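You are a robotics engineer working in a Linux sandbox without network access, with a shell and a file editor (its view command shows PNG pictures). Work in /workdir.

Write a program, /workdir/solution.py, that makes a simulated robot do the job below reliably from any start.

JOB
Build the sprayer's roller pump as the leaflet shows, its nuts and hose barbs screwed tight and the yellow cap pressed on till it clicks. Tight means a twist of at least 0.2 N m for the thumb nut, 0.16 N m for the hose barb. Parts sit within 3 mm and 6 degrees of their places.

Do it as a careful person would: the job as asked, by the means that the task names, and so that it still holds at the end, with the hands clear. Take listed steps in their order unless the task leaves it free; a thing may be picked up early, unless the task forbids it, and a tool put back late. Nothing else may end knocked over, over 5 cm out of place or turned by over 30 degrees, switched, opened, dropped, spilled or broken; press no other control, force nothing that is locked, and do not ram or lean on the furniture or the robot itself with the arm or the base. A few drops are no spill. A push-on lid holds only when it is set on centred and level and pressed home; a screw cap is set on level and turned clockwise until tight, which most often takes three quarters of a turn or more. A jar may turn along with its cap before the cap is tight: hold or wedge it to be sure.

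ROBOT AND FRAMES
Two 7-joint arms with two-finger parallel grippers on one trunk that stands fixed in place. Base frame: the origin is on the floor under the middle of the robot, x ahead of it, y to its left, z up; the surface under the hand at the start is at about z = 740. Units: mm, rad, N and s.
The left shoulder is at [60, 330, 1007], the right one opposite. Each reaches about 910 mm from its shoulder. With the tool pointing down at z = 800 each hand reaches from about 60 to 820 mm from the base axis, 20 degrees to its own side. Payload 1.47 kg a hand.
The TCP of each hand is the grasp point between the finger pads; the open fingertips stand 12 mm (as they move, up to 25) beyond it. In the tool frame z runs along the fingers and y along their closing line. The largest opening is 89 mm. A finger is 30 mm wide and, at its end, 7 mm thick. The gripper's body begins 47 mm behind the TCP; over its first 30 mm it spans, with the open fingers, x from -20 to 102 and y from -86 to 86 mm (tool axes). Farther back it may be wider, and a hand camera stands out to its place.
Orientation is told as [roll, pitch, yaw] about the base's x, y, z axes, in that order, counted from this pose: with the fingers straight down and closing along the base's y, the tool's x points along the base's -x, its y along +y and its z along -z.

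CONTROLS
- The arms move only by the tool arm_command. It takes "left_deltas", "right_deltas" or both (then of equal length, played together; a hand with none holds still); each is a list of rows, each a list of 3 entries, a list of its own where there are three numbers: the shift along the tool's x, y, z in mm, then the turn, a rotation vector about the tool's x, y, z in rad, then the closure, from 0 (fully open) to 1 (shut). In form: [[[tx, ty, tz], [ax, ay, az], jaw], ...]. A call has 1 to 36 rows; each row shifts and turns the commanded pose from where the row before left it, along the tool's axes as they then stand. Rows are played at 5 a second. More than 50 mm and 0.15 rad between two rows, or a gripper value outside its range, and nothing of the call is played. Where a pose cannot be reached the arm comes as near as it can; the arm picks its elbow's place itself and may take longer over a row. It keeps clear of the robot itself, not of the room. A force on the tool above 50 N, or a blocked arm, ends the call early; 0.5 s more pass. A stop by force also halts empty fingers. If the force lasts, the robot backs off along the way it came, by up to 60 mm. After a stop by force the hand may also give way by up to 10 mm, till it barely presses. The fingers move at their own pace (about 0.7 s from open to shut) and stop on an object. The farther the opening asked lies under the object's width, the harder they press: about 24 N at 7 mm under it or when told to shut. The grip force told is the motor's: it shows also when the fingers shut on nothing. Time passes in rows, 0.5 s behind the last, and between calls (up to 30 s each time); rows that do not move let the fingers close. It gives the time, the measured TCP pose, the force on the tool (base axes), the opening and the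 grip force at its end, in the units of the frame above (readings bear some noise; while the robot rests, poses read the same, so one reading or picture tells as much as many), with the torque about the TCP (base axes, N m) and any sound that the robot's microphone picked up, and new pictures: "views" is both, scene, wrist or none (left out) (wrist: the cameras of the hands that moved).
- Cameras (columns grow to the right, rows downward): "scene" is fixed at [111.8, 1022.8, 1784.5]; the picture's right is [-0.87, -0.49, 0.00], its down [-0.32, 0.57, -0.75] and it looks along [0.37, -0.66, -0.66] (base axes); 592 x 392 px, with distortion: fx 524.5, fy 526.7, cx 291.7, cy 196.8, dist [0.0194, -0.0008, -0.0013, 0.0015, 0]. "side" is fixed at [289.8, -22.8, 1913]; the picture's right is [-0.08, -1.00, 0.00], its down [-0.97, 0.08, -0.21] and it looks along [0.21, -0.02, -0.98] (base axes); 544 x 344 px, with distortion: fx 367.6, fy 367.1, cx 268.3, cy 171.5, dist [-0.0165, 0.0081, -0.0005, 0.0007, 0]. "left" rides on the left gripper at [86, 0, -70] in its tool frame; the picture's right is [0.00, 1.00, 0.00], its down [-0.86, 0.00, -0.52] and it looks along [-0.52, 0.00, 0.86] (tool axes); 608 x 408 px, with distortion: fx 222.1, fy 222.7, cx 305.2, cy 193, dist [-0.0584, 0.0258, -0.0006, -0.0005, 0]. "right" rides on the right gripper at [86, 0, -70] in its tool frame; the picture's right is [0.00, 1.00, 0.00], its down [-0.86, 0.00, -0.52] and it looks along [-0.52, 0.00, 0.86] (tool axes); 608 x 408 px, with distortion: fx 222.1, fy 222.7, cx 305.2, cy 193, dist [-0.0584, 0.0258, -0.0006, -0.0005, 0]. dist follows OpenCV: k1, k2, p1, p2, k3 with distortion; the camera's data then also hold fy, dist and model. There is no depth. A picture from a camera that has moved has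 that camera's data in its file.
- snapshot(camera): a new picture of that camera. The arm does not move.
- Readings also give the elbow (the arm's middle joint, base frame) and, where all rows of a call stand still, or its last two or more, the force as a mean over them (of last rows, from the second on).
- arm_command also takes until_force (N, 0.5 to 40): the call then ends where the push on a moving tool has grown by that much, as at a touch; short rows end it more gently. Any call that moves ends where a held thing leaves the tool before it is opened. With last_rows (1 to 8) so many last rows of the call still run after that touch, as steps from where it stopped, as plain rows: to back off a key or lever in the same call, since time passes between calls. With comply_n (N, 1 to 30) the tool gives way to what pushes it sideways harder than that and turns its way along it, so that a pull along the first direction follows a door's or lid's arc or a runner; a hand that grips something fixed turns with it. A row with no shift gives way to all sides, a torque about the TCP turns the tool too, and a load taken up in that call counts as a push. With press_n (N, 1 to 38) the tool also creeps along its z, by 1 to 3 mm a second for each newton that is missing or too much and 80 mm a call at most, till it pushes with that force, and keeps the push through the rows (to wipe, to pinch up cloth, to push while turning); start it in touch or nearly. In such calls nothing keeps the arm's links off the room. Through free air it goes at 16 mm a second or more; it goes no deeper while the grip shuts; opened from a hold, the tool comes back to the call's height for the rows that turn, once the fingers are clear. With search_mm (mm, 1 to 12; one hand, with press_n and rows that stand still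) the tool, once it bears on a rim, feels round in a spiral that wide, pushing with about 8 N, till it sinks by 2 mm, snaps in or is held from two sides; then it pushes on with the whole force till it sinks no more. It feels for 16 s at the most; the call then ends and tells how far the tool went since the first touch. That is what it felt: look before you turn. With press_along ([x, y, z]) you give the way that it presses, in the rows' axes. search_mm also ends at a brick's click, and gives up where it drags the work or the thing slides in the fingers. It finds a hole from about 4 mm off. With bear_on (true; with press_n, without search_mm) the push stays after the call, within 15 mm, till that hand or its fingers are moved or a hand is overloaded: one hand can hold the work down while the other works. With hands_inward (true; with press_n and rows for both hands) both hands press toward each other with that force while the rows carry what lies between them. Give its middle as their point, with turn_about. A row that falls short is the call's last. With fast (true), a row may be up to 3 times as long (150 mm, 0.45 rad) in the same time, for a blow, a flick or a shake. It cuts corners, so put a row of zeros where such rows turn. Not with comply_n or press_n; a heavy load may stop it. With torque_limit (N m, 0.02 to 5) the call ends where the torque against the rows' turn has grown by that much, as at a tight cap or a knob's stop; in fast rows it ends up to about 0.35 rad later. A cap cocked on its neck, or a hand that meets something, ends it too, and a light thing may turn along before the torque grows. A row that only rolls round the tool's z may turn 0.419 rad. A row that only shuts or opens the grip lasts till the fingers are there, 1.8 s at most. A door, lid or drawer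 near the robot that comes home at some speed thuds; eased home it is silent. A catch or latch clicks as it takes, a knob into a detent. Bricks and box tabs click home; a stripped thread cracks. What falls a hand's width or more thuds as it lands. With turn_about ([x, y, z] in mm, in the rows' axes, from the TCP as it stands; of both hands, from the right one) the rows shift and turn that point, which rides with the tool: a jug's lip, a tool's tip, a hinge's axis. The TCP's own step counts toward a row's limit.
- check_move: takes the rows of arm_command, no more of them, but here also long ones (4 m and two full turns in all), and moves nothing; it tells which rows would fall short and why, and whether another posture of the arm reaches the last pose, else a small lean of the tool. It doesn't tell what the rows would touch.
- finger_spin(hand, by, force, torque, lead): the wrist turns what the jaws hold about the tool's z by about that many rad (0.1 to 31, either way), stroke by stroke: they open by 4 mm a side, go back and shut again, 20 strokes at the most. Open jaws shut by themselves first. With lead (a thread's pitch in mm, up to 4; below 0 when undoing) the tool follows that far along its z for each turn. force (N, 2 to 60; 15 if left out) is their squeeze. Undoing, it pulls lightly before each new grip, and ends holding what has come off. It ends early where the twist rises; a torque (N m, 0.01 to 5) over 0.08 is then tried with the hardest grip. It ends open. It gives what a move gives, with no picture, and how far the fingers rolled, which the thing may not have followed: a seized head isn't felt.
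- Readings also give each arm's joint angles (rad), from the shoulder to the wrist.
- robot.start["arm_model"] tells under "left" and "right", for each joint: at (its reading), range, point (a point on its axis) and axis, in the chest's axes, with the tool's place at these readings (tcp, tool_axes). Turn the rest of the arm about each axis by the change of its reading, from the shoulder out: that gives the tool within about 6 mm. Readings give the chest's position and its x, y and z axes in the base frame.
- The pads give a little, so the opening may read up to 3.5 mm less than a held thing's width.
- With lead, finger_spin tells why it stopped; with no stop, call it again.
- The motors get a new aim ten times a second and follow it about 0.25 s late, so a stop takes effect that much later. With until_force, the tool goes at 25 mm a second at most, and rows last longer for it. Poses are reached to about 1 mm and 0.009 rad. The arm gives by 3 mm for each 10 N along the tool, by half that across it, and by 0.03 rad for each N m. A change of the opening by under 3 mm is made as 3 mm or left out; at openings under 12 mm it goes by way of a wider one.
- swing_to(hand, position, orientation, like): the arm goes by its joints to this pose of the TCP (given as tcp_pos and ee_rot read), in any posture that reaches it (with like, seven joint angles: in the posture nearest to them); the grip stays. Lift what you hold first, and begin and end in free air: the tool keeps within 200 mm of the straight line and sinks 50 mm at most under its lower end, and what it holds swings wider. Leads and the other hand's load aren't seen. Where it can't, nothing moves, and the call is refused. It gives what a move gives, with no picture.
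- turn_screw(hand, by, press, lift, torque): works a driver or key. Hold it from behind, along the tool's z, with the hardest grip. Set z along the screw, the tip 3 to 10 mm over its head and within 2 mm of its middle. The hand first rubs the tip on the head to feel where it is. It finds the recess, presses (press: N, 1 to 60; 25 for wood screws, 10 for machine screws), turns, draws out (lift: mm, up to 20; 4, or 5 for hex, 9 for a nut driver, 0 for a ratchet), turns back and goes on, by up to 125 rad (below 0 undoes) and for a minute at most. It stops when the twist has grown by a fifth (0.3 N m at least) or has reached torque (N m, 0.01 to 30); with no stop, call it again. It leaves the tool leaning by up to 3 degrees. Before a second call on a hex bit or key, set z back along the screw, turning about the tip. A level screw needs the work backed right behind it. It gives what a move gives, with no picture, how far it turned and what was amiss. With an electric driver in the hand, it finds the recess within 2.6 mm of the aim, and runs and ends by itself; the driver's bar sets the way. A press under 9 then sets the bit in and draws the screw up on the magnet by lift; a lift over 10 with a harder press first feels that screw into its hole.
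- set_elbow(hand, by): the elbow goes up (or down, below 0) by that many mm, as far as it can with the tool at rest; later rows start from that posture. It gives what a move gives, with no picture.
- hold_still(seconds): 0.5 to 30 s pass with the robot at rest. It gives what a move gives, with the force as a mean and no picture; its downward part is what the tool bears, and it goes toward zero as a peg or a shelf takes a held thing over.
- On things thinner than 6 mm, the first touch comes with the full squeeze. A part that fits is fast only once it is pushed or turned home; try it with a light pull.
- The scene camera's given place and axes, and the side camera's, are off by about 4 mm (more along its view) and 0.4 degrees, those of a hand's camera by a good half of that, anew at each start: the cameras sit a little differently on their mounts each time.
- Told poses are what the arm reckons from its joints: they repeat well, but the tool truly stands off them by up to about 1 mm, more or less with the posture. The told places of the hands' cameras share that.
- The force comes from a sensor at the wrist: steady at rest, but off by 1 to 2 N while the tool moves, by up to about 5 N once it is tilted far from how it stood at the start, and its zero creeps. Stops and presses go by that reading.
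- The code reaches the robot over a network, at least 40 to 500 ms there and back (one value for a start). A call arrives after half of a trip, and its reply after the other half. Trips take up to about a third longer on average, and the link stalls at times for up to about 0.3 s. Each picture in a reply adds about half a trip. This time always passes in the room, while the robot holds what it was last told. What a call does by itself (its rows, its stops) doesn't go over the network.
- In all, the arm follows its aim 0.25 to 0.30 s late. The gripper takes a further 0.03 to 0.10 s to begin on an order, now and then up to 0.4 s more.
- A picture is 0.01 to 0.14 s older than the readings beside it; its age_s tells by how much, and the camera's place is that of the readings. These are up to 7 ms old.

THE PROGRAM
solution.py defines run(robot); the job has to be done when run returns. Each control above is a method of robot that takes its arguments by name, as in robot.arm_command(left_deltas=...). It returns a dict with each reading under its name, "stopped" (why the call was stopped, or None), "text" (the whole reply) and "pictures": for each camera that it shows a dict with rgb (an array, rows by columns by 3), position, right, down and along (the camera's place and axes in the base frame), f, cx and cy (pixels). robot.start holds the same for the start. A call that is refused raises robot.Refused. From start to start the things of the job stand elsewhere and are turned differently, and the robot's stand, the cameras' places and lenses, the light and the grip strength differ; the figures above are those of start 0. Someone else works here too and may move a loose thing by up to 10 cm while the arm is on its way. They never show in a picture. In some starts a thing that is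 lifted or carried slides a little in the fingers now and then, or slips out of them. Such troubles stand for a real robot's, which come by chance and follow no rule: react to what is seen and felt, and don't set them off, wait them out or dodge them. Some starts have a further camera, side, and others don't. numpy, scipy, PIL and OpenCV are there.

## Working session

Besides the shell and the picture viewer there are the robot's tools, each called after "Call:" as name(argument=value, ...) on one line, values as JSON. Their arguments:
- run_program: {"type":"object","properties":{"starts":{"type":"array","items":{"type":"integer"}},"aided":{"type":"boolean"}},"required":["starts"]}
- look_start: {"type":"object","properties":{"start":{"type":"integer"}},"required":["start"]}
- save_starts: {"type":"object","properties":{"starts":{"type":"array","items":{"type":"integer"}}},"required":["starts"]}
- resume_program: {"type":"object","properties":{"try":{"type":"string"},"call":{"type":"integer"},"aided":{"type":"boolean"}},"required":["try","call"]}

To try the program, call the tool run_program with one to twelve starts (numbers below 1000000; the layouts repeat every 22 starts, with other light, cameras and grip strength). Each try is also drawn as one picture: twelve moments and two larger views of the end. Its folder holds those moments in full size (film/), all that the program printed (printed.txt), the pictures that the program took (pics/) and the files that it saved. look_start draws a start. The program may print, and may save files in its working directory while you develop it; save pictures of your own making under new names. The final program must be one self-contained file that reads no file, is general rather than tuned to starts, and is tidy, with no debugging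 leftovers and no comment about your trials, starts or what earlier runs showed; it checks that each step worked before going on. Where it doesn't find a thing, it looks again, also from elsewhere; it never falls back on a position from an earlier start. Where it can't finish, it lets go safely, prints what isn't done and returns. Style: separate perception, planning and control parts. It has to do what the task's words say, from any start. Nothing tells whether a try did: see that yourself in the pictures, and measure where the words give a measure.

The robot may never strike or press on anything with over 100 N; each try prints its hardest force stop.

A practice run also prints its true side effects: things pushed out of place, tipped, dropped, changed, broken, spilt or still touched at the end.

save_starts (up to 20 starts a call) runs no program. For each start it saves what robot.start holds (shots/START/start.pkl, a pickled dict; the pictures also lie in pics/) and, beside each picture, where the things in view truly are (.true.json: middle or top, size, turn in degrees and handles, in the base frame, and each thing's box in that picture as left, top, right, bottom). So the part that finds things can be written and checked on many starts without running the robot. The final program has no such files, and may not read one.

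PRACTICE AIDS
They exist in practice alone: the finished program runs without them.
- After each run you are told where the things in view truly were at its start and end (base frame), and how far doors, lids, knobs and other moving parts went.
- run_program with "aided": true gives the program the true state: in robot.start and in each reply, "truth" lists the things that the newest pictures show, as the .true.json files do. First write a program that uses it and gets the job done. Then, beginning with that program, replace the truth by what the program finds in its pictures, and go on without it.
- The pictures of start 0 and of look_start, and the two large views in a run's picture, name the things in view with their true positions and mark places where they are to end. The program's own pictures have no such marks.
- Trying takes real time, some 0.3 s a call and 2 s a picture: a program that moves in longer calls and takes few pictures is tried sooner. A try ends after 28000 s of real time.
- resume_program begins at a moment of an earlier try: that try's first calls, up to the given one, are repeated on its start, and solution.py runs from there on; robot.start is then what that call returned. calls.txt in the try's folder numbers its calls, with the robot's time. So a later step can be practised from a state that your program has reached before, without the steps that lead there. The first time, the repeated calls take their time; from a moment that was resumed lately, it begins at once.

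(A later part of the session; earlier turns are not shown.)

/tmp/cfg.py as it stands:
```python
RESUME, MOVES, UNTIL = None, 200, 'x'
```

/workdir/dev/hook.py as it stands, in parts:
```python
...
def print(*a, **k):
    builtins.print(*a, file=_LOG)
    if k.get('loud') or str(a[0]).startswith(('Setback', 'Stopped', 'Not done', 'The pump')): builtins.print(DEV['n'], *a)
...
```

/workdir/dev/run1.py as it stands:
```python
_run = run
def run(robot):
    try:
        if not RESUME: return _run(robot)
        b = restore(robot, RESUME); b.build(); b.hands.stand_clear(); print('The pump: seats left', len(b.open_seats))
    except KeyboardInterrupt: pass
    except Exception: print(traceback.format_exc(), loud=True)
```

Call:
run_program(starts=[308,311,326,327,328,329,330,333,336,338,340,344], aided=true)

```text
start 308: the program ran to its end; ended at 527 s after 329 calls; force stops 0; side effects: none; picture: runs/043_start308/film.png
truly, at the start (base frame, mm): slotted rotor middle [764.0, 334.0, 795.0], turned -160.0 degrees; pump roller middle [766.0, -271.0, 762.0], turned 100.0 degrees; pump roller middle [391.0, 24.0, 762.0], turned 70.0 degrees; pump roller middle [747.0, -327.0, 762.0], turned 88.0 degrees; pump roller middle [728.0, -378.0, 762.0], turned 104.0 degrees; pump roller middle [503.0, -284.0, 749.0], turned -82.0 degrees; pump roller middle [750.0, 21.0, 762.0], turned -135.0 degrees; pump roller middle [461.0, -340.0, 762.0], turned 64.0 degrees; pump roller middle [407.0, -143.0, 762.0], turned -173.0 degrees; end plate middle [582.0, 442.0, 752.0], turned -137.0 degrees; shaft seal middle [677.0, 303.0, 744.0], turned -121.0 degrees; pump bearing middle [664.0, 230.0, 745.0], turned -25.0 degrees; thumb nut middle [671.0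, -230.0, 751.0], turned -23.0 degrees; thumb nut middle [608.0, -427.0, 751.0], turned 79.0 degrees; thumb nut middle [469.0, -132.0, 751.0], turned 97.0 degrees; thumb nut middle [837.0, -335.0, 751.0], turned -83.0 degrees
truly, at the end (base frame, mm): slotted rotor middle [600.0, -1.0, 808.0], turned 135.0 degrees; pump roller middle [601.0, -33.0, 792.0], turned 177.0 degrees; pump roller middle [624.0, 23.0, 792.0], turned 147.0 degrees; pump roller middle [577.0, -24.0, 792.0], turned 129.0 degrees; pump roller middle [568.0, 0.0, 792.0], turned 85.0 degrees; pump roller middle [314.0, -306.0, 750.0], turned 131.0 degrees; pump roller middle [624.0, -24.0, 792.0], turned -129.0 degrees; pump roller middle [576.0, 23.0, 792.0], turned 32.0 degrees; pump roller middle [601.0, 33.0, 792.0], turned -170.0 degrees; end plate middle [582.0, 442.0, 752.0], turned -137.0 degrees; shaft seal middle [677.0, 303.0, 744.0], turned -121.0 degrees; pump bearing middle [664.0, 230.0, 745.0], turned -25.0 degrees; thumb nut middle [671.0, -230.0, 751.0], turned -23.0 degrees; thumb nut middle [608.0, -427.0, 751.0], turned 79.0 degrees; thumb nut middle [469.0, -132.0, 751.0], turned 97.0 degrees; thumb nut middle [837.0, -335.0, 751.0], turned -83.0 degrees
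47 Setback: the rotor is not where it was.
310 Setback: swing_to was refused: it found no way there; nothing moved.
315 Setback: swing_to was refused: it found no way there; nothing moved.
319 Setback: swing_to was refused: it found no way there; nothing moved.
323 Setback: swing_to was refused: it found no way there; nothing moved.
326 Setback: swing_to was refused: it found no way there; nothing moved.
329 Stopped: the left arm did not get there: it fell short.
329 Not done: roller 8, end plate 1, thumb nut 1, thumb nut 2, thumb nut 3, thumb nut 4, seal 1, bearing 1, hose barb 1, hose barb 2, cap 1

start 311: the program ran to its end; ended at 1541 s after 843 calls; force stops 0; side effects: none; picture: runs/043_start311/film.png
truly, at the start (base frame, mm): slotted rotor middle [429.0, 292.0, 792.0], turned -167.0 degrees; pump roller middle [657.0, -178.0, 762.0], turned 48.0 degrees; pump roller middle [709.0, -231.0, 762.0], turned -75.0 degrees; pump roller middle [414.0, -67.0, 762.0], turned -100.0 degrees; pump roller middle [632.0, -301.0, 762.0], turned 96.0 degrees; pump roller middle [474.0, -191.0, 762.0], turned 129.0 degrees; pump roller middle [433.0, -300.0, 762.0], turned -5.0 degrees; pump roller middle [883.0, -169.0, 762.0], turned 3.0 degrees; pump roller middle [734.0, 4.0, 762.0], turned 45.0 degrees; end plate middle [654.0, 487.0, 752.0], turned -153.0 degrees; shaft seal middle [675.0, 242.0, 744.0], turned 23.0 degrees; pump bearing middle [532.0, 275.0, 745.0], turned -84.0 degrees; thumb nut middle [652.0, -252.0, 751.0], turned -61.0 degrees; thumb nut middle [383.0, -194.0, 751.0], turned -34.0 degrees; thumb nut middle [744.0, -292.0, 751.0], turned 25.0 degrees; thumb nut middle [737.0, -171.0, 751.0], turned -177.0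 degrees
truly, at the end (base frame, mm): slotted rotor middle [600.0, 50.0, 808.0], turned 136.0 degrees; pump roller middle [577.0, 27.0, 792.0], turned 55.0 degrees; pump roller middle [600.0, 16.0, 792.0], turned -30.0 degrees; pump roller middle [623.0, 73.0, 792.0], turned -34.0 degrees; pump roller middle [567.0, 50.0, 792.0], turned 140.0 degrees; pump roller middle [600.0, 83.0, 792.0], turned 103.0 degrees; pump roller middle [575.0, 76.0, 792.0], turned -33.0 degrees; pump roller middle [632.0, 50.0, 792.0], turned 99.0 degrees; pump roller middle [623.0, 27.0, 792.0], turned -13.0 degrees; end plate middle [601.0, 50.0, 827.0], turned -180.0 degrees; shaft seal middle [600.0, 50.0, 827.0], turned -12.0 degrees; pump bearing middle [600.0, 50.0, 836.0], turned -111.0 degrees; thumb nut middle [559.0, 91.0, 834.0], turned -36.0 degrees; thumb nut middle [641.0, 91.0, 834.0], turned -8.0 degrees; thumb nut middle [559.0, 9.0, 834.0], turned 49.0 degrees; thumb nut middle [641.0, 9.0, 834.0], turned -151.0 degrees
843 The pump is built.

start 326: the program ran to its end; ended at 1573 s after 879 calls; force stops 0; side effects: none; picture: runs/043_start326/film.png
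truly, at the start (base frame, mm): slotted rotor middle [662.0, 297.0, 795.0], turned 116.0 degrees; pump roller middle [718.0, -18.0, 762.0], turned 6.0 degrees; pump roller middle [446.0, 12.0, 762.0], turned -148.0 degrees; pump roller middle [489.0, -32.0, 762.0], turned 91.0 degrees; pump roller middle [412.0, -136.0, 762.0], turned 147.0 degrees; pump roller middle [466.0, -106.0, 762.0], turned -129.0 degrees; pump roller middle [759.0, -199.0, 762.0], turned 107.0 degrees; pump roller middle [669.0, -452.0, 762.0], turned 118.0 degrees; pump roller middle [459.0, -194.0, 762.0], turned 45.0 degrees; end plate middle [409.0, 454.0, 752.0], turned -79.0 degrees; shaft seal middle [482.0, 75.0, 744.0], turned 82.0 degrees; pump bearing middle [423.0, 189.0, 745.0], turned 14.0 degrees; thumb nut middle [732.0, 124.0, 751.0], turned -137.0 degrees; thumb nut middle [743.0, -98.0, 751.0], turned -163.0 degrees; thumb nut middle [415.0, -51.0, 751.0], turned 93.0 degrees; thumb nut middle [377.0, -217.0, 751.0], turned -139.0 degrees
truly, at the end (base frame, mm): slotted rotor middle [600.0, 0.0, 808.0], turned 90.0 degrees; pump roller middle [624.0, -24.0, 792.0], turned 4.0 degrees; pump roller middle [633.0, 0.0, 792.0], turned -128.0 degrees; pump roller middle [624.0, 24.0, 792.0], turned 130.0 degrees; pump roller middle [601.0, 34.0, 792.0], turned 145.0 degrees; pump roller middle [576.0, 25.0, 792.0], turned -101.0 degrees; pump roller middle [601.0, -32.0, 792.0], turned 11.0 degrees; pump roller middle [577.0, -24.0, 792.0], turned 162.0 degrees; pump roller middle [567.0, 0.0, 792.0], turned 74.0 degrees; end plate middle [601.0, 0.0, 827.0], turned -90.0 degrees; shaft seal middle [600.0, 0.0, 827.0], turned 98.0 degrees; pump bearing middle [600.0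, 0.0, 836.0], turned -14.0 degrees; thumb nut middle [559.0, -41.0, 834.0], turned -126.0 degrees; thumb nut middle [641.0, -41.0, 834.0], turned -170.0 degrees; thumb nut middle [641.0, 41.0, 834.0], turned 104.0 degrees; thumb nut middle [559.0, 41.0, 834.0], turned -115.0 degrees
879 The pump is built.

start 327: the program ran to its end; ended at 1393 s after 822 calls; force stops 0; side effects: none; picture: runs/043_start327/film.png
truly, at the start (base frame, mm): slotted rotor middle [508.0, 212.0, 795.0], turned 138.0 degrees; pump roller middle [521.0, 81.0, 762.0], turned -55.0 degrees; pump roller middle [509.0, -73.0, 762.0], turned 166.0 degrees; pump roller middle [790.0, 8.0, 762.0], turned -89.0 degrees; pump roller middle [535.0, -307.0, 762.0], turned -100.0 degrees; pump roller middle [520.0, -163.0, 762.0], turned 179.0 degrees; pump roller middle [729.0, -167.0, 762.0], turned 168.0 degrees; pump roller middle [510.0, -21.0, 762.0], turned -150.0 degrees; pump roller middle [703.0, -387.0, 762.0], turned -171.0 degrees; end plate middle [573.0, 458.0, 752.0], turned -148.0 degrees; shaft seal middle [845.0, 391.0, 744.0], turned 62.0 degrees; pump bearing middle [716.0, 343.0, 745.0], turned -61.0 degrees; thumb nut middle [766.0, -225.0, 751.0], turned 30.0 degrees; thumb nut middle [442.0, -226.0, 751.0], turned 109.0 degrees; thumb nut middle [759.0, -293.0, 751.0], turned -10.0 degrees; thumb nut middle [408.0, -135.0, 751.0], turned 31.0 degrees
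truly, at the end (base frame, mm): slotted rotor middle [650.0, 50.0, 808.0], turned 135.0 degrees; pump roller middle [651.0, 82.0, 792.0], turned 157.0 degrees; pump roller middle [673.0, 27.0, 792.0], turned -122.0 degrees; pump roller middle [618.0, 50.0, 792.0], turned -88.0 degrees; pump roller middle [627.0, 73.0, 792.0], turned -166.0 degrees; pump roller middle [651.0, 17.0, 792.0], turned -159.0 degrees; pump roller middle [627.0, 27.0, 792.0], turned -137.0 degrees; end plate middle [651.0, 50.0, 827.0], turned -180.0 degrees; shaft seal middle [650.0, 50.0, 827.0], turned 2.0 degrees; pump bearing middle [651.0, 50.0, 836.0], turned -92.0 degrees; thumb nut middle [691.0, 9.0, 834.0], turned 55.0 degrees; thumb nut middle [609.0, 91.0, 834.0], turned 131.0 degrees; thumb nut middle [609.0, 9.0, 834.0], turned 14.0 degrees; thumb nut middle [691.0, 91.0, 834.0], turned 58.0 degrees; hose barb middle [650.0, -50.0, 811.0], turned -65.0 degrees; hose barb middle [650.0, 150.0, 811.0], turned 145.0 degrees
822 The pump is built.

start 328: the program ran to its end; ended at 2324 s after 1165 calls; force stops 0; side effects: none; picture: runs/043_start328/film.png
truly, at the start (base frame, mm): slotted rotor middle [457.0, 214.0, 795.0], turned 82.0 degrees; pump roller middle [782.0, -43.0, 762.0], turned -110.0 degrees; pump roller middle [816.0, -121.0, 762.0], turned -2.0 degrees; pump roller middle [502.0, -220.0, 762.0], turned 94.0 degrees; pump roller middle [445.0, -197.0, 762.0], turned -97.0 degrees; pump roller middle [772.0, -146.0, 762.0], turned -69.0 degrees; pump roller middle [411.0, 76.0, 762.0], turned -10.0 degrees; pump roller middle [496.0, 56.0, 762.0], turned 99.0 degrees; pump roller middle [724.0, -69.0, 762.0], turned 19.0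 degrees; end plate middle [423.0, 604.0, 752.0], turned -143.0 degrees; shaft seal middle [840.0, 535.0, 744.0], turned 57.0 degrees; pump bearing middle [677.0, 594.0, 745.0], turned 65.0 degrees; thumb nut middle [691.0, 217.0, 751.0], turned 107.0 degrees; thumb nut middle [642.0, -176.0, 751.0], turned -112.0 degrees; thumb nut middle [745.0, 246.0, 751.0], turned -129.0 degrees; thumb nut middle [651.0, 3.0, 751.0], turned 154.0 degrees
truly, at the end (base frame, mm): slotted rotor middle [600.0, 200.0, 808.0], turned 90.0 degrees; pump roller middle [577.0, 225.0, 792.0], turned -78.0 degrees; pump roller middle [567.0, 201.0, 792.0], turned 85.0 degrees; pump roller middle [633.0, 201.0, 792.0], turned 154.0 degrees; pump roller middle [601.0, 235.0, 792.0], turned 5.0 degrees; pump roller middle [600.0, 168.0, 792.0], turned 58.0 degrees; pump roller middle [623.0, 224.0, 792.0], turned 40.0 degrees; pump roller middle [576.0, 176.0, 792.0], turned 98.0 degrees; pump roller middle [623.0, 178.0, 792.0], turned -152.0 degrees; end plate middle [601.0, 200.0, 827.0], turned -180.0 degrees; shaft seal middle [601.0, 200.0, 827.0], turned 98.0 degrees; pump bearing middle [601.0, 200.0, 836.0], turned 25.0 degrees; thumb nut middle [641.0, 159.0, 834.0], turned 101.0 degrees; thumb nut middle [559.0, 159.0, 834.0], turned -59.0 degrees; thumb nut middle [559.0, 241.0, 834.0], turned -166.0 degrees; thumb nut middle [641.0, 241.0, 834.0], turned 152.0 degrees
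97 Setback: the left arm did not get there: stopped in row 5 (left hand): the held thing left the tool; the commanded pose is now the measured one.
178 Setback: the left arm did not get there: stopped (left hand): the held thing left the tool; the commanded pose is now the measured one.
325 Setback: the left arm did not get there: stopped in row 3 (left hand): the held thing left the tool; the commanded pose is now the measured one.
383 Setback: the right arm did not get there: stopped (right hand): the held thing left the tool; the commanded pose is now the measured one.
1165 The pump is built.

start 329: the program ran to its end; ended at 1591 s after 897 calls; force stops 0; side effects: none; picture: runs/043_start329/film.png
truly, at the start (base frame, mm): slotted rotor middle [753.0, 396.0, 795.0], turned -90.0 degrees; pump roller middle [844.0, -348.0, 762.0], turned 25.0 degrees; pump roller middle [675.0, -227.0, 762.0], turned 33.0 degrees; pump roller middle [742.0, -192.0, 762.0], turned -136.0 degrees; pump roller middle [364.0, -192.0, 762.0], turned 3.0 degrees; pump roller middle [468.0, -204.0, 762.0], turned -10.0 degrees; pump roller middle [440.0, -356.0, 762.0], turned 170.0 degrees; pump roller middle [715.0, -127.0, 762.0], turned -57.0 degrees; pump roller middle [770.0, -409.0, 762.0], turned -158.0 degrees; end plate middle [536.0, 424.0, 752.0], turned -51.0 degrees; shaft seal middle [748.0, -72.0, 744.0], turned 21.0 degrees; pump bearing middle [726.0, 121.0, 745.0], turned -170.0 degrees; thumb nut middle [820.0, -232.0, 751.0], turned -54.0 degrees; thumb nut middle [747.0, 22.0, 751.0], turned 6.0 degrees; thumb nut middle [473.0, -48.0, 751.0], turned 167.0 degrees; thumb nut middle [749.0, -265.0, 751.0], turned 159.0 degrees
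truly, at the end (base frame, mm): slotted rotor middle [601.0, 0.0, 808.0], turned -134.0 degrees; pump roller middle [601.0, -34.0, 792.0], turned 87.0 degrees; pump roller middle [601.0, 33.0, 792.0], turned 76.0 degrees; pump roller middle [567.0, -1.0, 792.0], turned -101.0 degrees; pump roller middle [624.0, -24.0, 792.0], turned 38.0 degrees; pump roller middle [633.0, 0.0, 792.0], turned 3.0 degrees; pump roller middle [577.0, 24.0, 792.0], turned -103.0 degrees; pump roller middle [576.0, -25.0, 792.0], turned -124.0 degrees; end plate middle [601.0, 0.0, 827.0], turned -90.0 degrees; shaft seal middle [601.0, 0.0, 827.0], turned 21.0 degrees; pump bearing middle [601.0, -1.0, 836.0], turned 174.0 degrees; thumb nut middle [641.0, -41.0, 834.0], turned -58.0 degrees; thumb nut middle [559.0, -41.0, 834.0], turned -13.0 degrees; thumb nut middle [641.0, 41.0, 834.0], turned -90.0 degrees; thumb nut middle [559.0, 41.0, 834.0], turned 166.0 degrees; hose barb middle [600.0, 100.0, 811.0], turned 10.0 degrees
380 Setback: the fingers missed the thumb nut.
897 The pump is built.

start 330: the program ran to its end; ended at 1537 s after 896 calls; force stops 0; side effects: none; picture: runs/043_start330/film.png
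truly, at the start (base frame, mm): slotted rotor middle [764.0, 334.0, 795.0], turned -160.0 degrees; pump roller middle [766.0, -271.0, 762.0], turned 100.0 degrees; pump roller middle [391.0, 24.0, 762.0], turned 70.0 degrees; pump roller middle [747.0, -327.0, 762.0], turned 88.0 degrees; pump roller middle [728.0, -378.0, 762.0], turned 104.0 degrees; pump roller middle [503.0, -284.0, 749.0], turned -82.0 degrees; pump roller middle [750.0, 21.0, 762.0], turned -135.0 degrees; pump roller middle [461.0, -340.0, 762.0], turned 64.0 degrees; pump roller middle [407.0, -143.0, 762.0], turned -173.0 degrees; end plate middle [582.0, 442.0, 752.0], turned -137.0 degrees; shaft seal middle [677.0, 303.0, 744.0], turned -121.0 degrees; pump bearing middle [664.0, 230.0, 745.0], turned -25.0 degrees; thumb nut middle [671.0, -230.0, 751.0], turned -23.0 degrees; thumb nut middle [608.0, -427.0, 751.0], turned 79.0 degrees; thumb nut middle [469.0, -132.0, 751.0], turned 97.0 degrees; thumb nut middle [837.0, -335.0, 751.0], turned -83.0 degrees
truly, at the end (base frame, mm): slotted rotor middle [600.0, 0.0, 808.0], turned -179.0 degrees; pump roller middle [577.0, -24.0, 792.0], turned 147.0 degrees; pump roller middle [634.0, 0.0, 792.0], turned 87.0 degrees; pump roller middle [568.0, -1.0, 792.0], turned 126.0 degrees; pump roller middle [577.0, 23.0, 792.0], turned 170.0 degrees; pump roller middle [624.0, -24.0, 792.0], turned -64.0 degrees; pump roller middle [601.0, -35.0, 792.0], turned -160.0 degrees; pump roller middle [624.0, 24.0, 792.0], turned -82.0 degrees; end plate middle [601.0, 0.0, 827.0], turned 180.0 degrees; shaft seal middle [601.0, 0.0, 827.0], turned -151.0 degrees; pump bearing middle [601.0, 0.0, 836.0], turned -43.0 degrees; thumb nut middle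 [559.0, -41.0, 834.0], turned 2.0 degrees; thumb nut middle [559.0, 41.0, 834.0], turned 117.0 degrees; thumb nut middle [641.0, 41.0, 834.0], turned 109.0 degrees; thumb nut middle [641.0, -41.0, 834.0], turned -59.0 degrees; hose barb middle [600.0, 100.0, 811.0], turned 27.0 degrees
896 The pump is built.

start 333: the program ran to its end; ended at 1431 s after 864 calls; force stops 0; side effects: none; picture: runs/043_start333/film.png
truly, at the start (base frame, mm): slotted rotor middle [429.0, 292.0, 792.0], turned -167.0 degrees; pump roller middle [657.0, -178.0, 762.0], turned 48.0 degrees; pump roller middle [709.0, -231.0, 762.0], turned -75.0 degrees; pump roller middle [414.0, -67.0, 762.0], turned -100.0 degrees; pump roller middle [632.0, -301.0, 762.0], turned 96.0 degrees; pump roller middle [474.0, -191.0, 762.0], turned 129.0 degrees; pump roller middle [433.0, -300.0, 762.0], turned -5.0 degrees; pump roller middle [883.0, -169.0, 762.0], turned 3.0 degrees; pump roller middle [734.0, 4.0, 762.0], turned 45.0 degrees; end plate middle [654.0, 487.0, 752.0], turned -153.0 degrees; shaft seal middle [675.0, 242.0, 744.0], turned 23.0 degrees; pump bearing middle [532.0, 275.0, 745.0], turned -84.0 degrees; thumb nut middle [652.0, -252.0, 751.0], turned -61.0 degrees; thumb nut middle [383.0, -194.0, 751.0], turned -34.0 degrees; thumb nut middle [744.0, -292.0, 751.0], turned 25.0 degrees; thumb nut middle [737.0, -171.0, 751.0], turned -177.0 degrees
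truly, at the end (base frame, mm): slotted rotor middle [600.0, 50.0, 808.0], turned 134.0 degrees; pump roller middle [577.0, 27.0, 792.0], turned 64.0 degrees; pump roller middle [600.0, 16.0, 792.0], turned -19.0 degrees; pump roller middle [623.0, 72.0, 792.0], turned -29.0 degrees; pump roller middle [567.0, 50.0, 792.0], turned 140.0 degrees; pump roller middle [601.0, 83.0, 792.0], turned 100.0 degrees; pump roller middle [576.0, 74.0, 792.0], turned -37.0 degrees; pump roller middle [634.0, 49.0, 792.0], turned 82.0 degrees; pump roller middle [624.0, 26.0, 792.0], turned -20.0 degrees; end plate middle [600.0, 50.0, 827.0], turned -179.0 degrees; shaft seal middle [601.0, 49.0, 827.0], turned -10.0 degrees; pump bearing middle [600.0, 50.0, 836.0], turned -112.0 degrees; thumb nut middle [559.0, 91.0, 834.0], turned -37.0 degrees; thumb nut middle [641.0, 91.0, 834.0], turned -6.0 degrees; thumb nut middle [559.0, 9.0, 834.0], turned 49.0 degrees; thumb nut middle [641.0, 9.0, 834.0], turned -151.0 degrees
864 The pump is built.

start 336: the program ran to its end; ended at 1704 s after 902 calls; force stops 0; side effects: none; picture: runs/043_start336/film.png
truly, at the start (base frame, mm): slotted rotor middle [374.0, 275.0, 795.0], turned 172.0 degrees; pump roller middle [679.0, -72.0, 762.0], turned 151.0 degrees; pump roller middle [481.0, -46.0, 762.0], turned -151.0 degrees; pump roller middle [643.0, -237.0, 762.0], turned -68.0 degrees; pump roller middle [777.0, -270.0, 762.0], turned 32.0 degrees; pump roller middle [474.0, 249.0, 762.0], turned -99.0 degrees; pump roller middle [753.0, 186.0, 762.0], turned -41.0 degrees; pump roller middle [788.0, -149.0, 762.0], turned -12.0 degrees; pump roller middle [729.0, 113.0, 762.0], turned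 42.0 degrees; end plate middle [582.0, 611.0, 752.0], turned 66.0 degrees; shaft seal middle [816.0, 524.0, 744.0], turned 32.0 degrees; pump bearing middle [911.0, 455.0, 745.0], turned 77.0 degrees; thumb nut middle [749.0, -98.0, 751.0], turned 93.0 degrees; thumb nut middle [595.0, -215.0, 751.0], turned -128.0 degrees; thumb nut middle [690.0, -10.0, 751.0], turned 96.0 degrees; thumb nut middle [656.0, -146.0, 751.0], turned 133.0 degrees
truly, at the end (base frame, mm): slotted rotor middle [600.0, 200.0, 808.0], turned 180.0 degrees; pump roller middle [600.0, 165.0, 792.0], turned 154.0 degrees; pump roller middle [601.0, 233.0, 792.0], turned -160.0 degrees; pump roller middle [633.0, 200.0, 792.0], turned 20.0 degrees; pump roller middle [577.0, 176.0, 792.0], turned 131.0 degrees; pump roller middle [568.0, 200.0, 792.0], turned -13.0 degrees; pump roller middle [624.0, 176.0, 792.0], turned 19.0 degrees; pump roller middle [577.0, 224.0, 792.0], turned 25.0 degrees; end plate middle [601.0, 200.0, 827.0], turned 0.0 degrees; shaft seal middle [600.0, 200.0, 827.0], turned -27.0 degrees; pump bearing middle [600.0, 200.0, 836.0], turned -12.0 degrees; thumb nut middle [559.0, 241.0, 834.0], turned 145.0 degrees; thumb nut middle [559.0, 159.0, 834.0], turned -102.0 degrees; thumb nut middle [641.0, 241.0, 834.0], turned 108.0 degrees; thumb nut middle [641.0, 159.0, 834.0], turned 172.0 degrees; hose barb middle [600.0, 300.0, 811.0], turned 58.0 degrees
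902 The pump is built.

start 338: the program ran to its end; ended at 1731 s after 1010 calls; force stops 0; side effects: none; picture: runs/043_start338/film.png
truly, at the start (base frame, mm): slotted rotor middle [384.0, 197.0, 795.0], turned -128.0 degrees; pump roller middle [485.0, 49.0, 762.0], turned -53.0 degrees; pump roller middle [848.0, -21.0, 762.0], turned 105.0 degrees; pump roller middle [764.0, -97.0, 762.0], turned 133.0 degrees; pump roller middle [655.0, -66.0, 762.0], turned 179.0 degrees; pump roller middle [691.0, 303.0, 762.0], turned 80.0 degrees; pump roller middle [418.0, -20.0, 762.0], turned 72.0 degrees; pump roller middle [378.0, -14.0, 762.0], turned 35.0 degrees; pump roller middle [407.0, -145.0, 762.0], turned -165.0 degrees; end plate middle [540.0, 624.0, 752.0], turned -156.0 degrees; shaft seal middle [481.0, 273.0, 744.0], turned 167.0 degrees; pump bearing middle [808.0, 578.0, 745.0], turned 89.0 degrees; thumb nut middle [722.0, 177.0, 751.0], turned 178.0 degrees; thumb nut middle [558.0, -235.0, 751.0], turned -94.0 degrees; thumb nut middle [784.0, -28.0, 751.0], turned 0.0 degrees; thumb nut middle [489.0, 115.0, 751.0], turned 149.0 degrees
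truly, at the end (base frame, mm): slotted rotor middle [600.0, 200.0, 808.0], turned -134.0 degrees; pump roller middle [600.0, 233.0, 792.0], turned -83.0 degrees; pump roller middle [600.0, 167.0, 792.0], turned 14.0 degrees; pump roller middle [625.0, 177.0, 792.0], turned -166.0 degrees; pump roller middle [577.0, 176.0, 792.0], turned -115.0 degrees; pump roller middle [566.0, 200.0, 792.0], turned 63.0 degrees; pump roller middle [623.0, 223.0, 792.0], turned 150.0 degrees; pump roller middle [633.0, 200.0, 792.0], turned 44.0 degrees; pump roller middle [576.0, 224.0, 792.0], turned 22.0 degrees; end plate middle [601.0, 200.0, 827.0], turned 180.0 degrees; shaft seal middle [601.0, 200.0, 827.0], turned 138.0 degrees; pump bearing middle [601.0, 200.0, 836.0], turned 30.0 degrees; thumb nut middle [559.0, 241.0, 834.0], turned -159.0 degrees; thumb nut middle [559.0, 159.0, 834.0], turned -71.0 degrees; thumb nut middle [641.0, 159.0, 834.0], turned 85.0 degrees; thumb nut middle [641.0, 241.0, 834.0], turned 141.0 degrees
145 Setback: the left arm did not get there: stopped (left hand): the held thing left the tool; the commanded pose is now the measured one.
710 Setback: the left arm did not get there: stopped (left hand): the held thing left the tool; the commanded pose is now the measured one.
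860 Setback: the left arm did not get there: stopped in row 3 (left hand): the held thing left the tool; the commanded pose is now the measured one.
1010 The pump is built.

start 340: the program ran to its end; ended at 1728 s after 908 calls; force stops 0; side effects: none; picture: runs/043_start340/film.png
truly, at the start (base frame, mm): slotted rotor middle [450.0, 224.0, 792.0], turned 135.0 degrees; pump roller middle [484.0, -70.0, 762.0], turned 21.0 degrees; pump roller middle [481.0, -265.0, 762.0], turned 146.0 degrees; pump roller middle [466.0, 93.0, 762.0], turned 22.0 degrees; pump roller middle [757.0, -130.0, 762.0], turned -173.0 degrees; pump roller middle [794.0, -252.0, 762.0], turned 72.0 degrees; pump roller middle [641.0, -328.0, 762.0], turned 149.0 degrees; pump roller middle [761.0, -77.0, 762.0], turned 83.0 degrees; pump roller middle [443.0, -161.0, 762.0], turned -103.0 degrees; end plate middle [497.0, 403.0, 752.0], turned -73.0 degrees; shaft seal middle [891.0, 258.0, 744.0], turned 123.0 degrees; pump bearing middle [727.0, 191.0, 745.0], turned 43.0 degrees; thumb nut middle [750.0, -441.0, 751.0], turned -116.0 degrees; thumb nut middle [717.0, -275.0, 751.0], turned 83.0 degrees; thumb nut middle [739.0, -386.0, 751.0], turned 21.0 degrees; thumb nut middle [713.0, -181.0, 751.0], turned 164.0 degrees
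truly, at the end (base frame, mm): pump roller middle [566.0, 0.0, 792.0], turned 12.0 degrees; pump roller middle [601.0, -34.0, 792.0], turned -153.0 degrees; pump roller middle [577.0, 22.0, 792.0], turned 46.0 degrees; pump roller middle [632.0, -1.0, 792.0], turned -168.0 degrees; pump roller middle [601.0, 33.0, 792.0], turned 144.0 degrees; pump roller middle [624.0, -24.0, 792.0], turned 122.0 degrees; pump roller middle [625.0, 23.0, 792.0], turned 57.0 degrees; pump roller middle [577.0, -24.0, 792.0], turned -25.0 degrees; end plate middle [601.0, 0.0, 827.0], turned -90.0 degrees; shaft seal middle [601.0, 0.0, 827.0], turned 34.0 degrees; pump bearing middle [601.0, 0.0, 836.0], turned -34.0 degrees; thumb nut middle [641.0, -41.0, 834.0], turned -78.0 degrees; thumb nut middle [641.0, 41.0, 834.0], turned 109.0 degrees; thumb nut middle [559.0, -41.0, 834.0], turned 105.0 degrees; thumb nut middle [559.0, 41.0, 834.0], turned 159.0 degrees; hose barb middle [600.0, 100.0, 811.0], turned -66.0 degrees
908 The pump is built.

start 344: the program ran to its end; ended at 1500 s after 878 calls; force stops 0; side effects: none; picture: runs/043_start344/film.png
truly, at the start (base frame, mm): slotted rotor middle [673.0, 306.0, 795.0], turned 170.0 degrees; pump roller middle [388.0, 67.0, 762.0], turned 9.0 degrees; pump roller middle [569.0, -323.0, 762.0], turned 39.0 degrees; pump roller middle [656.0, -93.0, 762.0], turned 19.0 degrees; pump roller middle [754.0, -125.0, 762.0], turned 69.0 degrees; pump roller middle [706.0, -195.0, 762.0], turned 68.0 degrees; pump roller middle [405.0, 140.0, 762.0], turned 134.0 degrees; pump roller middle [478.0, -102.0, 762.0], turned -87.0 degrees; pump roller middle [585.0, -226.0, 766.0], turned -90.0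 degrees; end plate middle [514.0, 474.0, 752.0], turned -110.0 degrees; shaft seal middle [466.0, 232.0, 744.0], turned -42.0 degrees; pump bearing middle [659.0, 484.0, 745.0], turned -122.0 degrees; thumb nut middle [687.0, -316.0, 751.0], turned 84.0 degrees; thumb nut middle [632.0, -351.0, 751.0], turned -77.0 degrees; thumb nut middle [446.0, 28.0, 751.0], turned -118.0 degrees; thumb nut middle [786.0, -237.0, 751.0], turned -80.0 degrees
truly, at the end (base frame, mm): slotted rotor middle [600.0, 99.0, 808.0], turned 136.0 degrees; pump roller middle [624.0, 123.0, 792.0], turned 87.0 degrees; pump roller middle [576.0, 124.0, 792.0], turned 3.0 degrees; pump roller middle [578.0, 76.0, 792.0], turned 37.0 degrees; pump roller middle [625.0, 77.0, 792.0], turned 35.0 degrees; pump roller middle [601.0, 67.0, 792.0], turned 117.0 degrees; pump roller middle [633.0, 100.0, 792.0], turned 155.0 degrees; pump roller middle [601.0, 134.0, 792.0], turned -102.0 degrees; pump roller middle [566.0, 100.0, 792.0], turned -70.0 degrees; end plate middle [601.0, 99.0, 827.0], turned 180.0 degrees; shaft seal middle [601.0, 100.0, 827.0], turned -45.0 degrees; pump bearing middle [601.0, 100.0, 836.0], turned -136.0 degrees; thumb nut middle [559.0, 59.0, 834.0], turned 108.0 degrees; thumb nut middle [559.0, 141.0, 834.0], turned -37.0 degrees; thumb nut middle [641.0, 141.0, 834.0], turned -107.0 degrees; thumb nut middle [641.0, 59.0, 834.0], turned -50.0 degrees
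616 Setback: the fingers missed the bearing.
878 The pump is built.
```

```bash
cd /workdir; awk '$1+0>=283 || f{f=1;print}' runs/043_start308/log.txt | sed 's/  */ /g' | python -c "
import sys,re
for l in sys.stdin:
    l=re.sub(r'(\d\.\d\d)\d+',r'\1',l.rstrip()); l=l.replace('swing_to was refused: it found no way there; nothing moved','no way')
    print(l[:230])" | head -70
```

```text
283 l arm_c 3 t475 [623.7 -23.8 914.8] F [ 0.1 0. -0.2] w 18.9 g 22.4 tw -0.01
 # held 284 rolle | [0.33 0.03 0.02] [-0. -0. 0.] 0.76 | [-2.07 -0.02 2.62] [ 0. 3.2 -0. ] 0.94 true [ 0.85 0.09 -0.11] tilt 0
 # pump pump body(599.8,0.3,740.1 y0.1) 0.84 rotor(599.9,-0.0,752.8 y0.5)
285 l arm_c 3 t477 [623.4 -23. 879.1] F [-0.1 0. -0.5] w 18.9 g 22.4 tw -0.02
 # held 286 rolle | [0.16 0. 0.01] [-0. -0. 0.] 0.64 | [-0.06 0.04 -0.64] [-0. 2. 0.] 0.80 true [ 0.68 -0.26 0.16] tilt 0
 # pump pump body(599.8,0.0,740.4 y0.1) 0.84 rotor(599.9,-0.4,753.0 y0.5)
287 l arm_c 2 t478 [623.4 -23.7 874. ] F [ 0.2 0.2 -0.3] w 18.9 g 22.3 tw -0.02
288 l arm_c 14 {'press_n': 8.0, 'comply_n': 1.5} t482 [623.5 -23.8 839.6] F [-1.7 1.3 7.6] w 18.9 g 22.8 tw -0.02
289 l arm_c 1 t483 [623.3 -23.7 839.5] F [ 0. 0.1 -0.3] w 25.6 g 0.0 tw -0.02
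290 l arm_c 4 t484 [622.3 -23.6 870.1] F [ 0.1 -0.2 -0.2] w 25.6 g 0.1 tw -0.01
 # TRUE NEW 291 pump roller [624.0, -24.0, 792.0] 0
 # top roller(623.4,-23.5,771.0) 1.00 err [-0.59 0.5 0.97] tilt 0 yaw -129.0
292 l arm_c 1 t486 [622.3 -23.6 870. ] F [ 0.1 -0.1 -0.3] w 0.0 g 22.9 tw -0.00
293 l arm_c 2 t487 [622.3 -23. 849.2] F [ 0.1 0.1 -0.5] w 0.0 g 22.5 tw -0.01
294 l arm_c 8 {'press_n': 8.0, 'comply_n': 1.5} t489 [622.8 -23.4 838.7] F [-3.3 2. 8.4] w 0.0 g 22.8 tw -0.02
 # touch roller -1.5
295 l arm_c 4 t491 [621.4 -22.8 866.9] F [-0.3 0. -0.2] w 0.0 g 22.9 tw -0.01
== state 295 next roller 11
 # plan left roller(524.3,-281.3,749.3 tilt 90) lean -25 face -173 open 33/19 cost 7.2 -> [ 405.69 -247.96 778.67]
296 l arm_c 4 t493 [621.6 -21.9 919.1] F [ 0.2 -0.1 -0.4] w 0.0 g 23.2 tw -0.02
297 l swing t496 [ 480.1 -278.2 923.9] F [ 0.6 0.6 -0.3] w 0.0 g 22.7 tw 0.00
298 l arm_c 5 t497 [ 485.8 -286.1 830.5] F [ 0.4 0.1 -0.5] w 0.0 g 22.6 tw 0.01
299 l arm_c 1 t498 [ 485.9 -286.1 830.4] F [ 0.2 0.3 -0.1] w 32.8 g 0.0 tw 0.00
 # A 300 roller(524.8,-281.0,749.5 tilt 90) 0.80 moved [0.5 0.15 0.07] err [ 0.02 -0.03 0.52] tilt 90 yaw -82.0
301 l arm_c 3 t500 [ 486.6 -285.9 795.8] F [0.3 0.2 0.1] w 32.8 g 0.2 tw 0.01
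302 l arm_c 7 {'until_force': 4.0} t502 [ 486.2 -286.2 770.6] F [0.1 0.1 0.1] w 32.8 g 0.0 tw -0.00
303 l arm_c 1 t503 [ 486.2 -286.3 770.7] F [0.2 0. 0.1] w 18.4 g 28.2 tw 0.01
304 l arm_c 5 t505 [ 486.6 -285.9 800.7] F [ 0.5 -0.1 -0.6] w 18.4 g 27.4 tw 0.00
305 l arm_c 3 t506 [ 486.5 -285.6 835.4] F [ 0.4 0.2 -0.6] w 18.4 g 27.9 tw 0.00
306 REFUSED no way {'hand': 'left', 'position': [405.69, -247.95, 844.10], 'orientation': [-8.88e-16, 1.12, -2.75], 'like': [1.35, 1.05, 0.0, 1.07, -1.10, 1.47, 2.15]}
307 l swing t509 [ 441.9 -258.6 821.6] F [ 0.3 0.1 -0.3] w 18.4 g 27.8 tw -0.01
308 REFUSED no way {'hand': 'left', 'position': [405.69, -247.95, 844.10], 'orientation': [-8.88e-16, 1.12, -2.75], 'like': [1.35, 1.05, 0.0, 1.07, -1.10, 1.47, 2.15]}
309 l swing t511 [ 423.9 -249.9 829.1] F [ 0.2 0.4 -0.2] w 18.4 g 27.6 tw -0.02
310 REFUSED no way {'hand': 'left', 'position': [405.69, -247.95, 844.10], 'orientation': [-8.88e-16, 1.12, -2.75], 'like': [1.35, 1.05, 0.0, 1.07, -1.10, 1.47, 2.15]}
Setback: no way.
311 l arm_c 8 t514 [ 424.3 -250.2 884.1] F [ 0.4 0.3 -0.5] w 18.4 g 27.9 tw -0.02
312 REFUSED no way {'hand': 'left', 'position': [336.14, -214.54, 844.02], 'orientation': [0.00, 1.12, -2.66], 'like': [1.45, 0.94, 0.0, 1.26, -1.01, 1.56, 2.28]}
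313 REFUSED no way {'hand': 'left', 'position': [378.52, -234.25, 860.64], 'orientation': [-0.62, 0.87, 2.85], 'like': [1.37, 0.96, -0.01, 1.13, -0.95, 1.49, 1.69]}
314 l swing t515 [ 401.3 -242.7 871.6] F [ 0.3 0. -0.1] w 18.4 g 28.8 tw -0.02
315 REFUSED no way {'hand': 'left', 'position': [378.52, -234.25, 860.64], 'orientation': [-0.62, 0.87, 2.85], 'like': [1.37, 0.96, -0.01, 1.13, -0.95, 1.49, 1.69]}
Setback: no way.
316 l arm_c 8 t518 [ 401.4 -242.7 926.9] F [ 0.2 0.6 -0.1] w 18.4 g 27.7 tw -0.01
317 REFUSED no way {'hand': 'left', 'position': [306.75, -151.47, 844.02], 'orientation': [0.00, 1.12, -2.24], 'like': [1.43, 1.02, 0.0, 1.08, -0.76, 1.88, 2.43]}
318 REFUSED no way {'hand': 'left', 'position': [355.80, -198.64, 877.72], 'orientation': [-0.51, 0.92, -3.05], 'like': [1.40, 0.96, -0.03, 1.06, -0.82, 1.69, 1.87]}
319 REFUSED no way {'hand': 'left', 'position': [379.23, -221.22, 900.53], 'orientation': [-0.64, 0.81, 2.91], 'like': [1.38, 0.93, -0.05, 1.05, -0.85, 1.60, 1.58]}
Setback: no way.
320 REFUSED no way {'hand': 'left', 'position': [370.29, -212.64, 844.02], 'orientation': [0.00, 1.12, -2.76], 'like': [1.39, 0.87, 0.0, 1.39, -1.11, 1.42, 2.27]}
321 REFUSED no way {'hand': 'left', 'position': [388.49, -228.80, 885.03], 'orientation': [-0.53, 0.96, 2.94], 'like': [1.38, 0.89, -0.03, 1.21, -1.00, 1.46, 1.79]}
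322 l swing t519 [ 395.7 -236.3 906.7] F [ 0.1 0.1 -0.3] w 18.4 g 27.8 tw -0.02
323 REFUSED no way {'hand': 'left', 'position': [388.49, -228.80, 885.03], 'orientation': [-0.53, 0.96, 2.94], 'like': [1.38, 0.89, -0.03, 1.21, -1.00, 1.46, 1.79]}
Setback: no way.
324 REFUSED no way {'hand': 'left', 'position': [301.02, -249.30, 844.02], 'orientation': [0.00, 1.12, -2.68], 'like': [1.51, 1.06, 0.0, 1.04, -0.98, 1.65, 2.23]}
325 REFUSED no way {'hand': 'left', 'position': [347.81, -245.94, 874.40], 'orientation': [-0.43, 1.01, 3.08], 'like': [1.46, 0.98, -0.05, 1.08, -0.94, 1.56, 1.88]}
326 REFUSED no way {'hand': 'left', 'position': [371.42, -242.09, 890.33], 'orientation': [-0.57, 0.92, 2.91], 'like': [1.43, 0.94, -0.07, 1.11, -0.93, 1.51, 1.71]}
Setback: no way.
327 l arm_c 36 {'until_force': 4.0} t523 [ 395.7 -236.1 881.7] F [0.4 0.3 0. ] w 18.4 g 27.9 tw -0.02 {'left hand out of reach, approached as far as the arm can': 'row 7 (row 7: the arm would meet the other arm; short by 4.0 mm an
328 l arm_c 1 t524 [ 395.7 -236.2 881.8] F [0.4 0.3 0.2] w 30.7 g 0.2 tw -0.02 {'heard': 'thud'}
329 l arm_c 13 t527 [ 395.6 -235.8 1057.8] F [ 0.5 0.3 -0.3] w 30.7 g 0.1 tw -0.02
Stopped: the left arm did not get there: it fell short.
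Not done: roller 8, end plate 1, thumb nut 1, thumb nut 2, thumb nut 3, thumb nut 4, seal 1, bearing 1, hose barb 1, hose barb 2, cap 1
```

View /workdir/runs/043_start308/film.png

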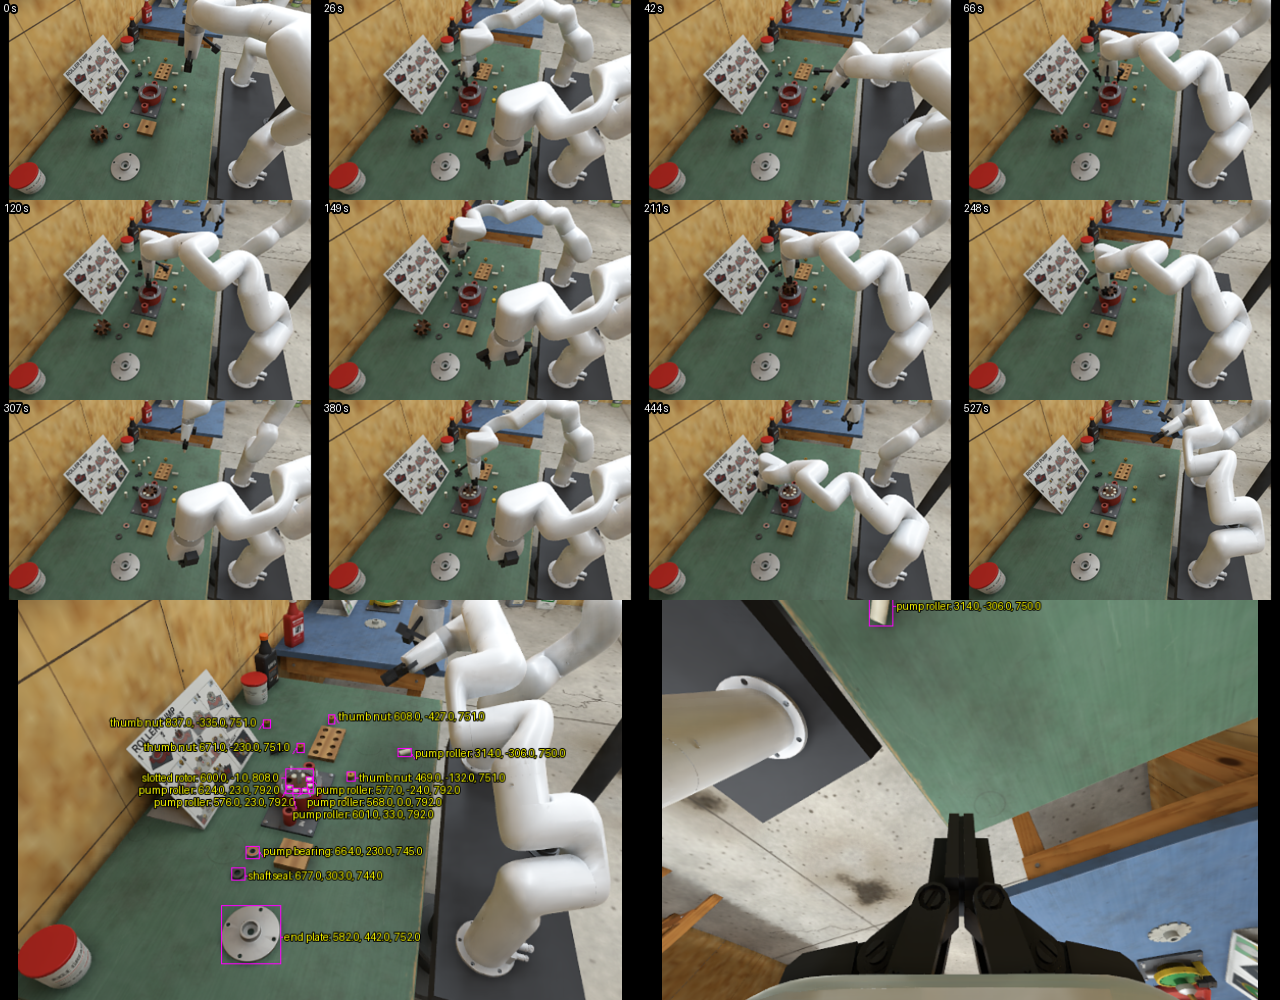

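```bash
cd /workdir; ls; ls src dev; wc -l src/*; cat dev/build.sh dev/mk.sh
```

```text
dev
pics
runs
shots
solution.py
src
start0
truths.txt
dev:
base0.py
build.sh
calib.py
collect.py
cover.py
diag.py
drops.py
ed.py
hook.py
kin0.py
light.py
m_grip.py
m_parts.py
m_parts2.py
m_pump.py
maps.py
mk.sh
off.py
perch.py
plain.py
run1.py
see.py
sh.py
sum.sh
surv.py
t_map.py
t_plan.py
t_world.py
truth.py
vis0.py
worlds
x1.py
x10.py
x2.py
x3.py
x4.py
x5.py
x6.py
x7.py
x8.py
x9.py

src:
00_head.py
10_geom.py
12_parts.py
14_kinds.py
20_view.py
25_world.py
30_plan.py
40_control.py
45_hands.py
50_job.py
    15 src/00_head.py
   272 src/10_geom.py
   138 src/12_parts.py
   136 src/14_kinds.py
   482 src/20_view.py
   106 src/25_world.py
   481 src/30_plan.py
   191 src/40_control.py
   150 src/45_hands.py
   314 src/50_job.py
  2285 total
#!/bin/bash
# usage: build.sh [extra dev files...]
cd /workdir; cat src/*.py "$@" > solution.py; python -m py_compile solution.py && rm -rf __pycache__; wc -l solution.py
#!/bin/bash
# usage: mk.sh RESUME MOVES UNTIL [runfile]
cd /workdir; r=None; [ "$1" != "-" ] && r="'/workdir/runs/$1.pkl'"
echo "RESUME, MOVES, UNTIL = $r, $2, '$3'" > /tmp/cfg.py
dev/build.sh dev/hook.py /tmp/cfg.py ${4:-dev/run1.py}
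```

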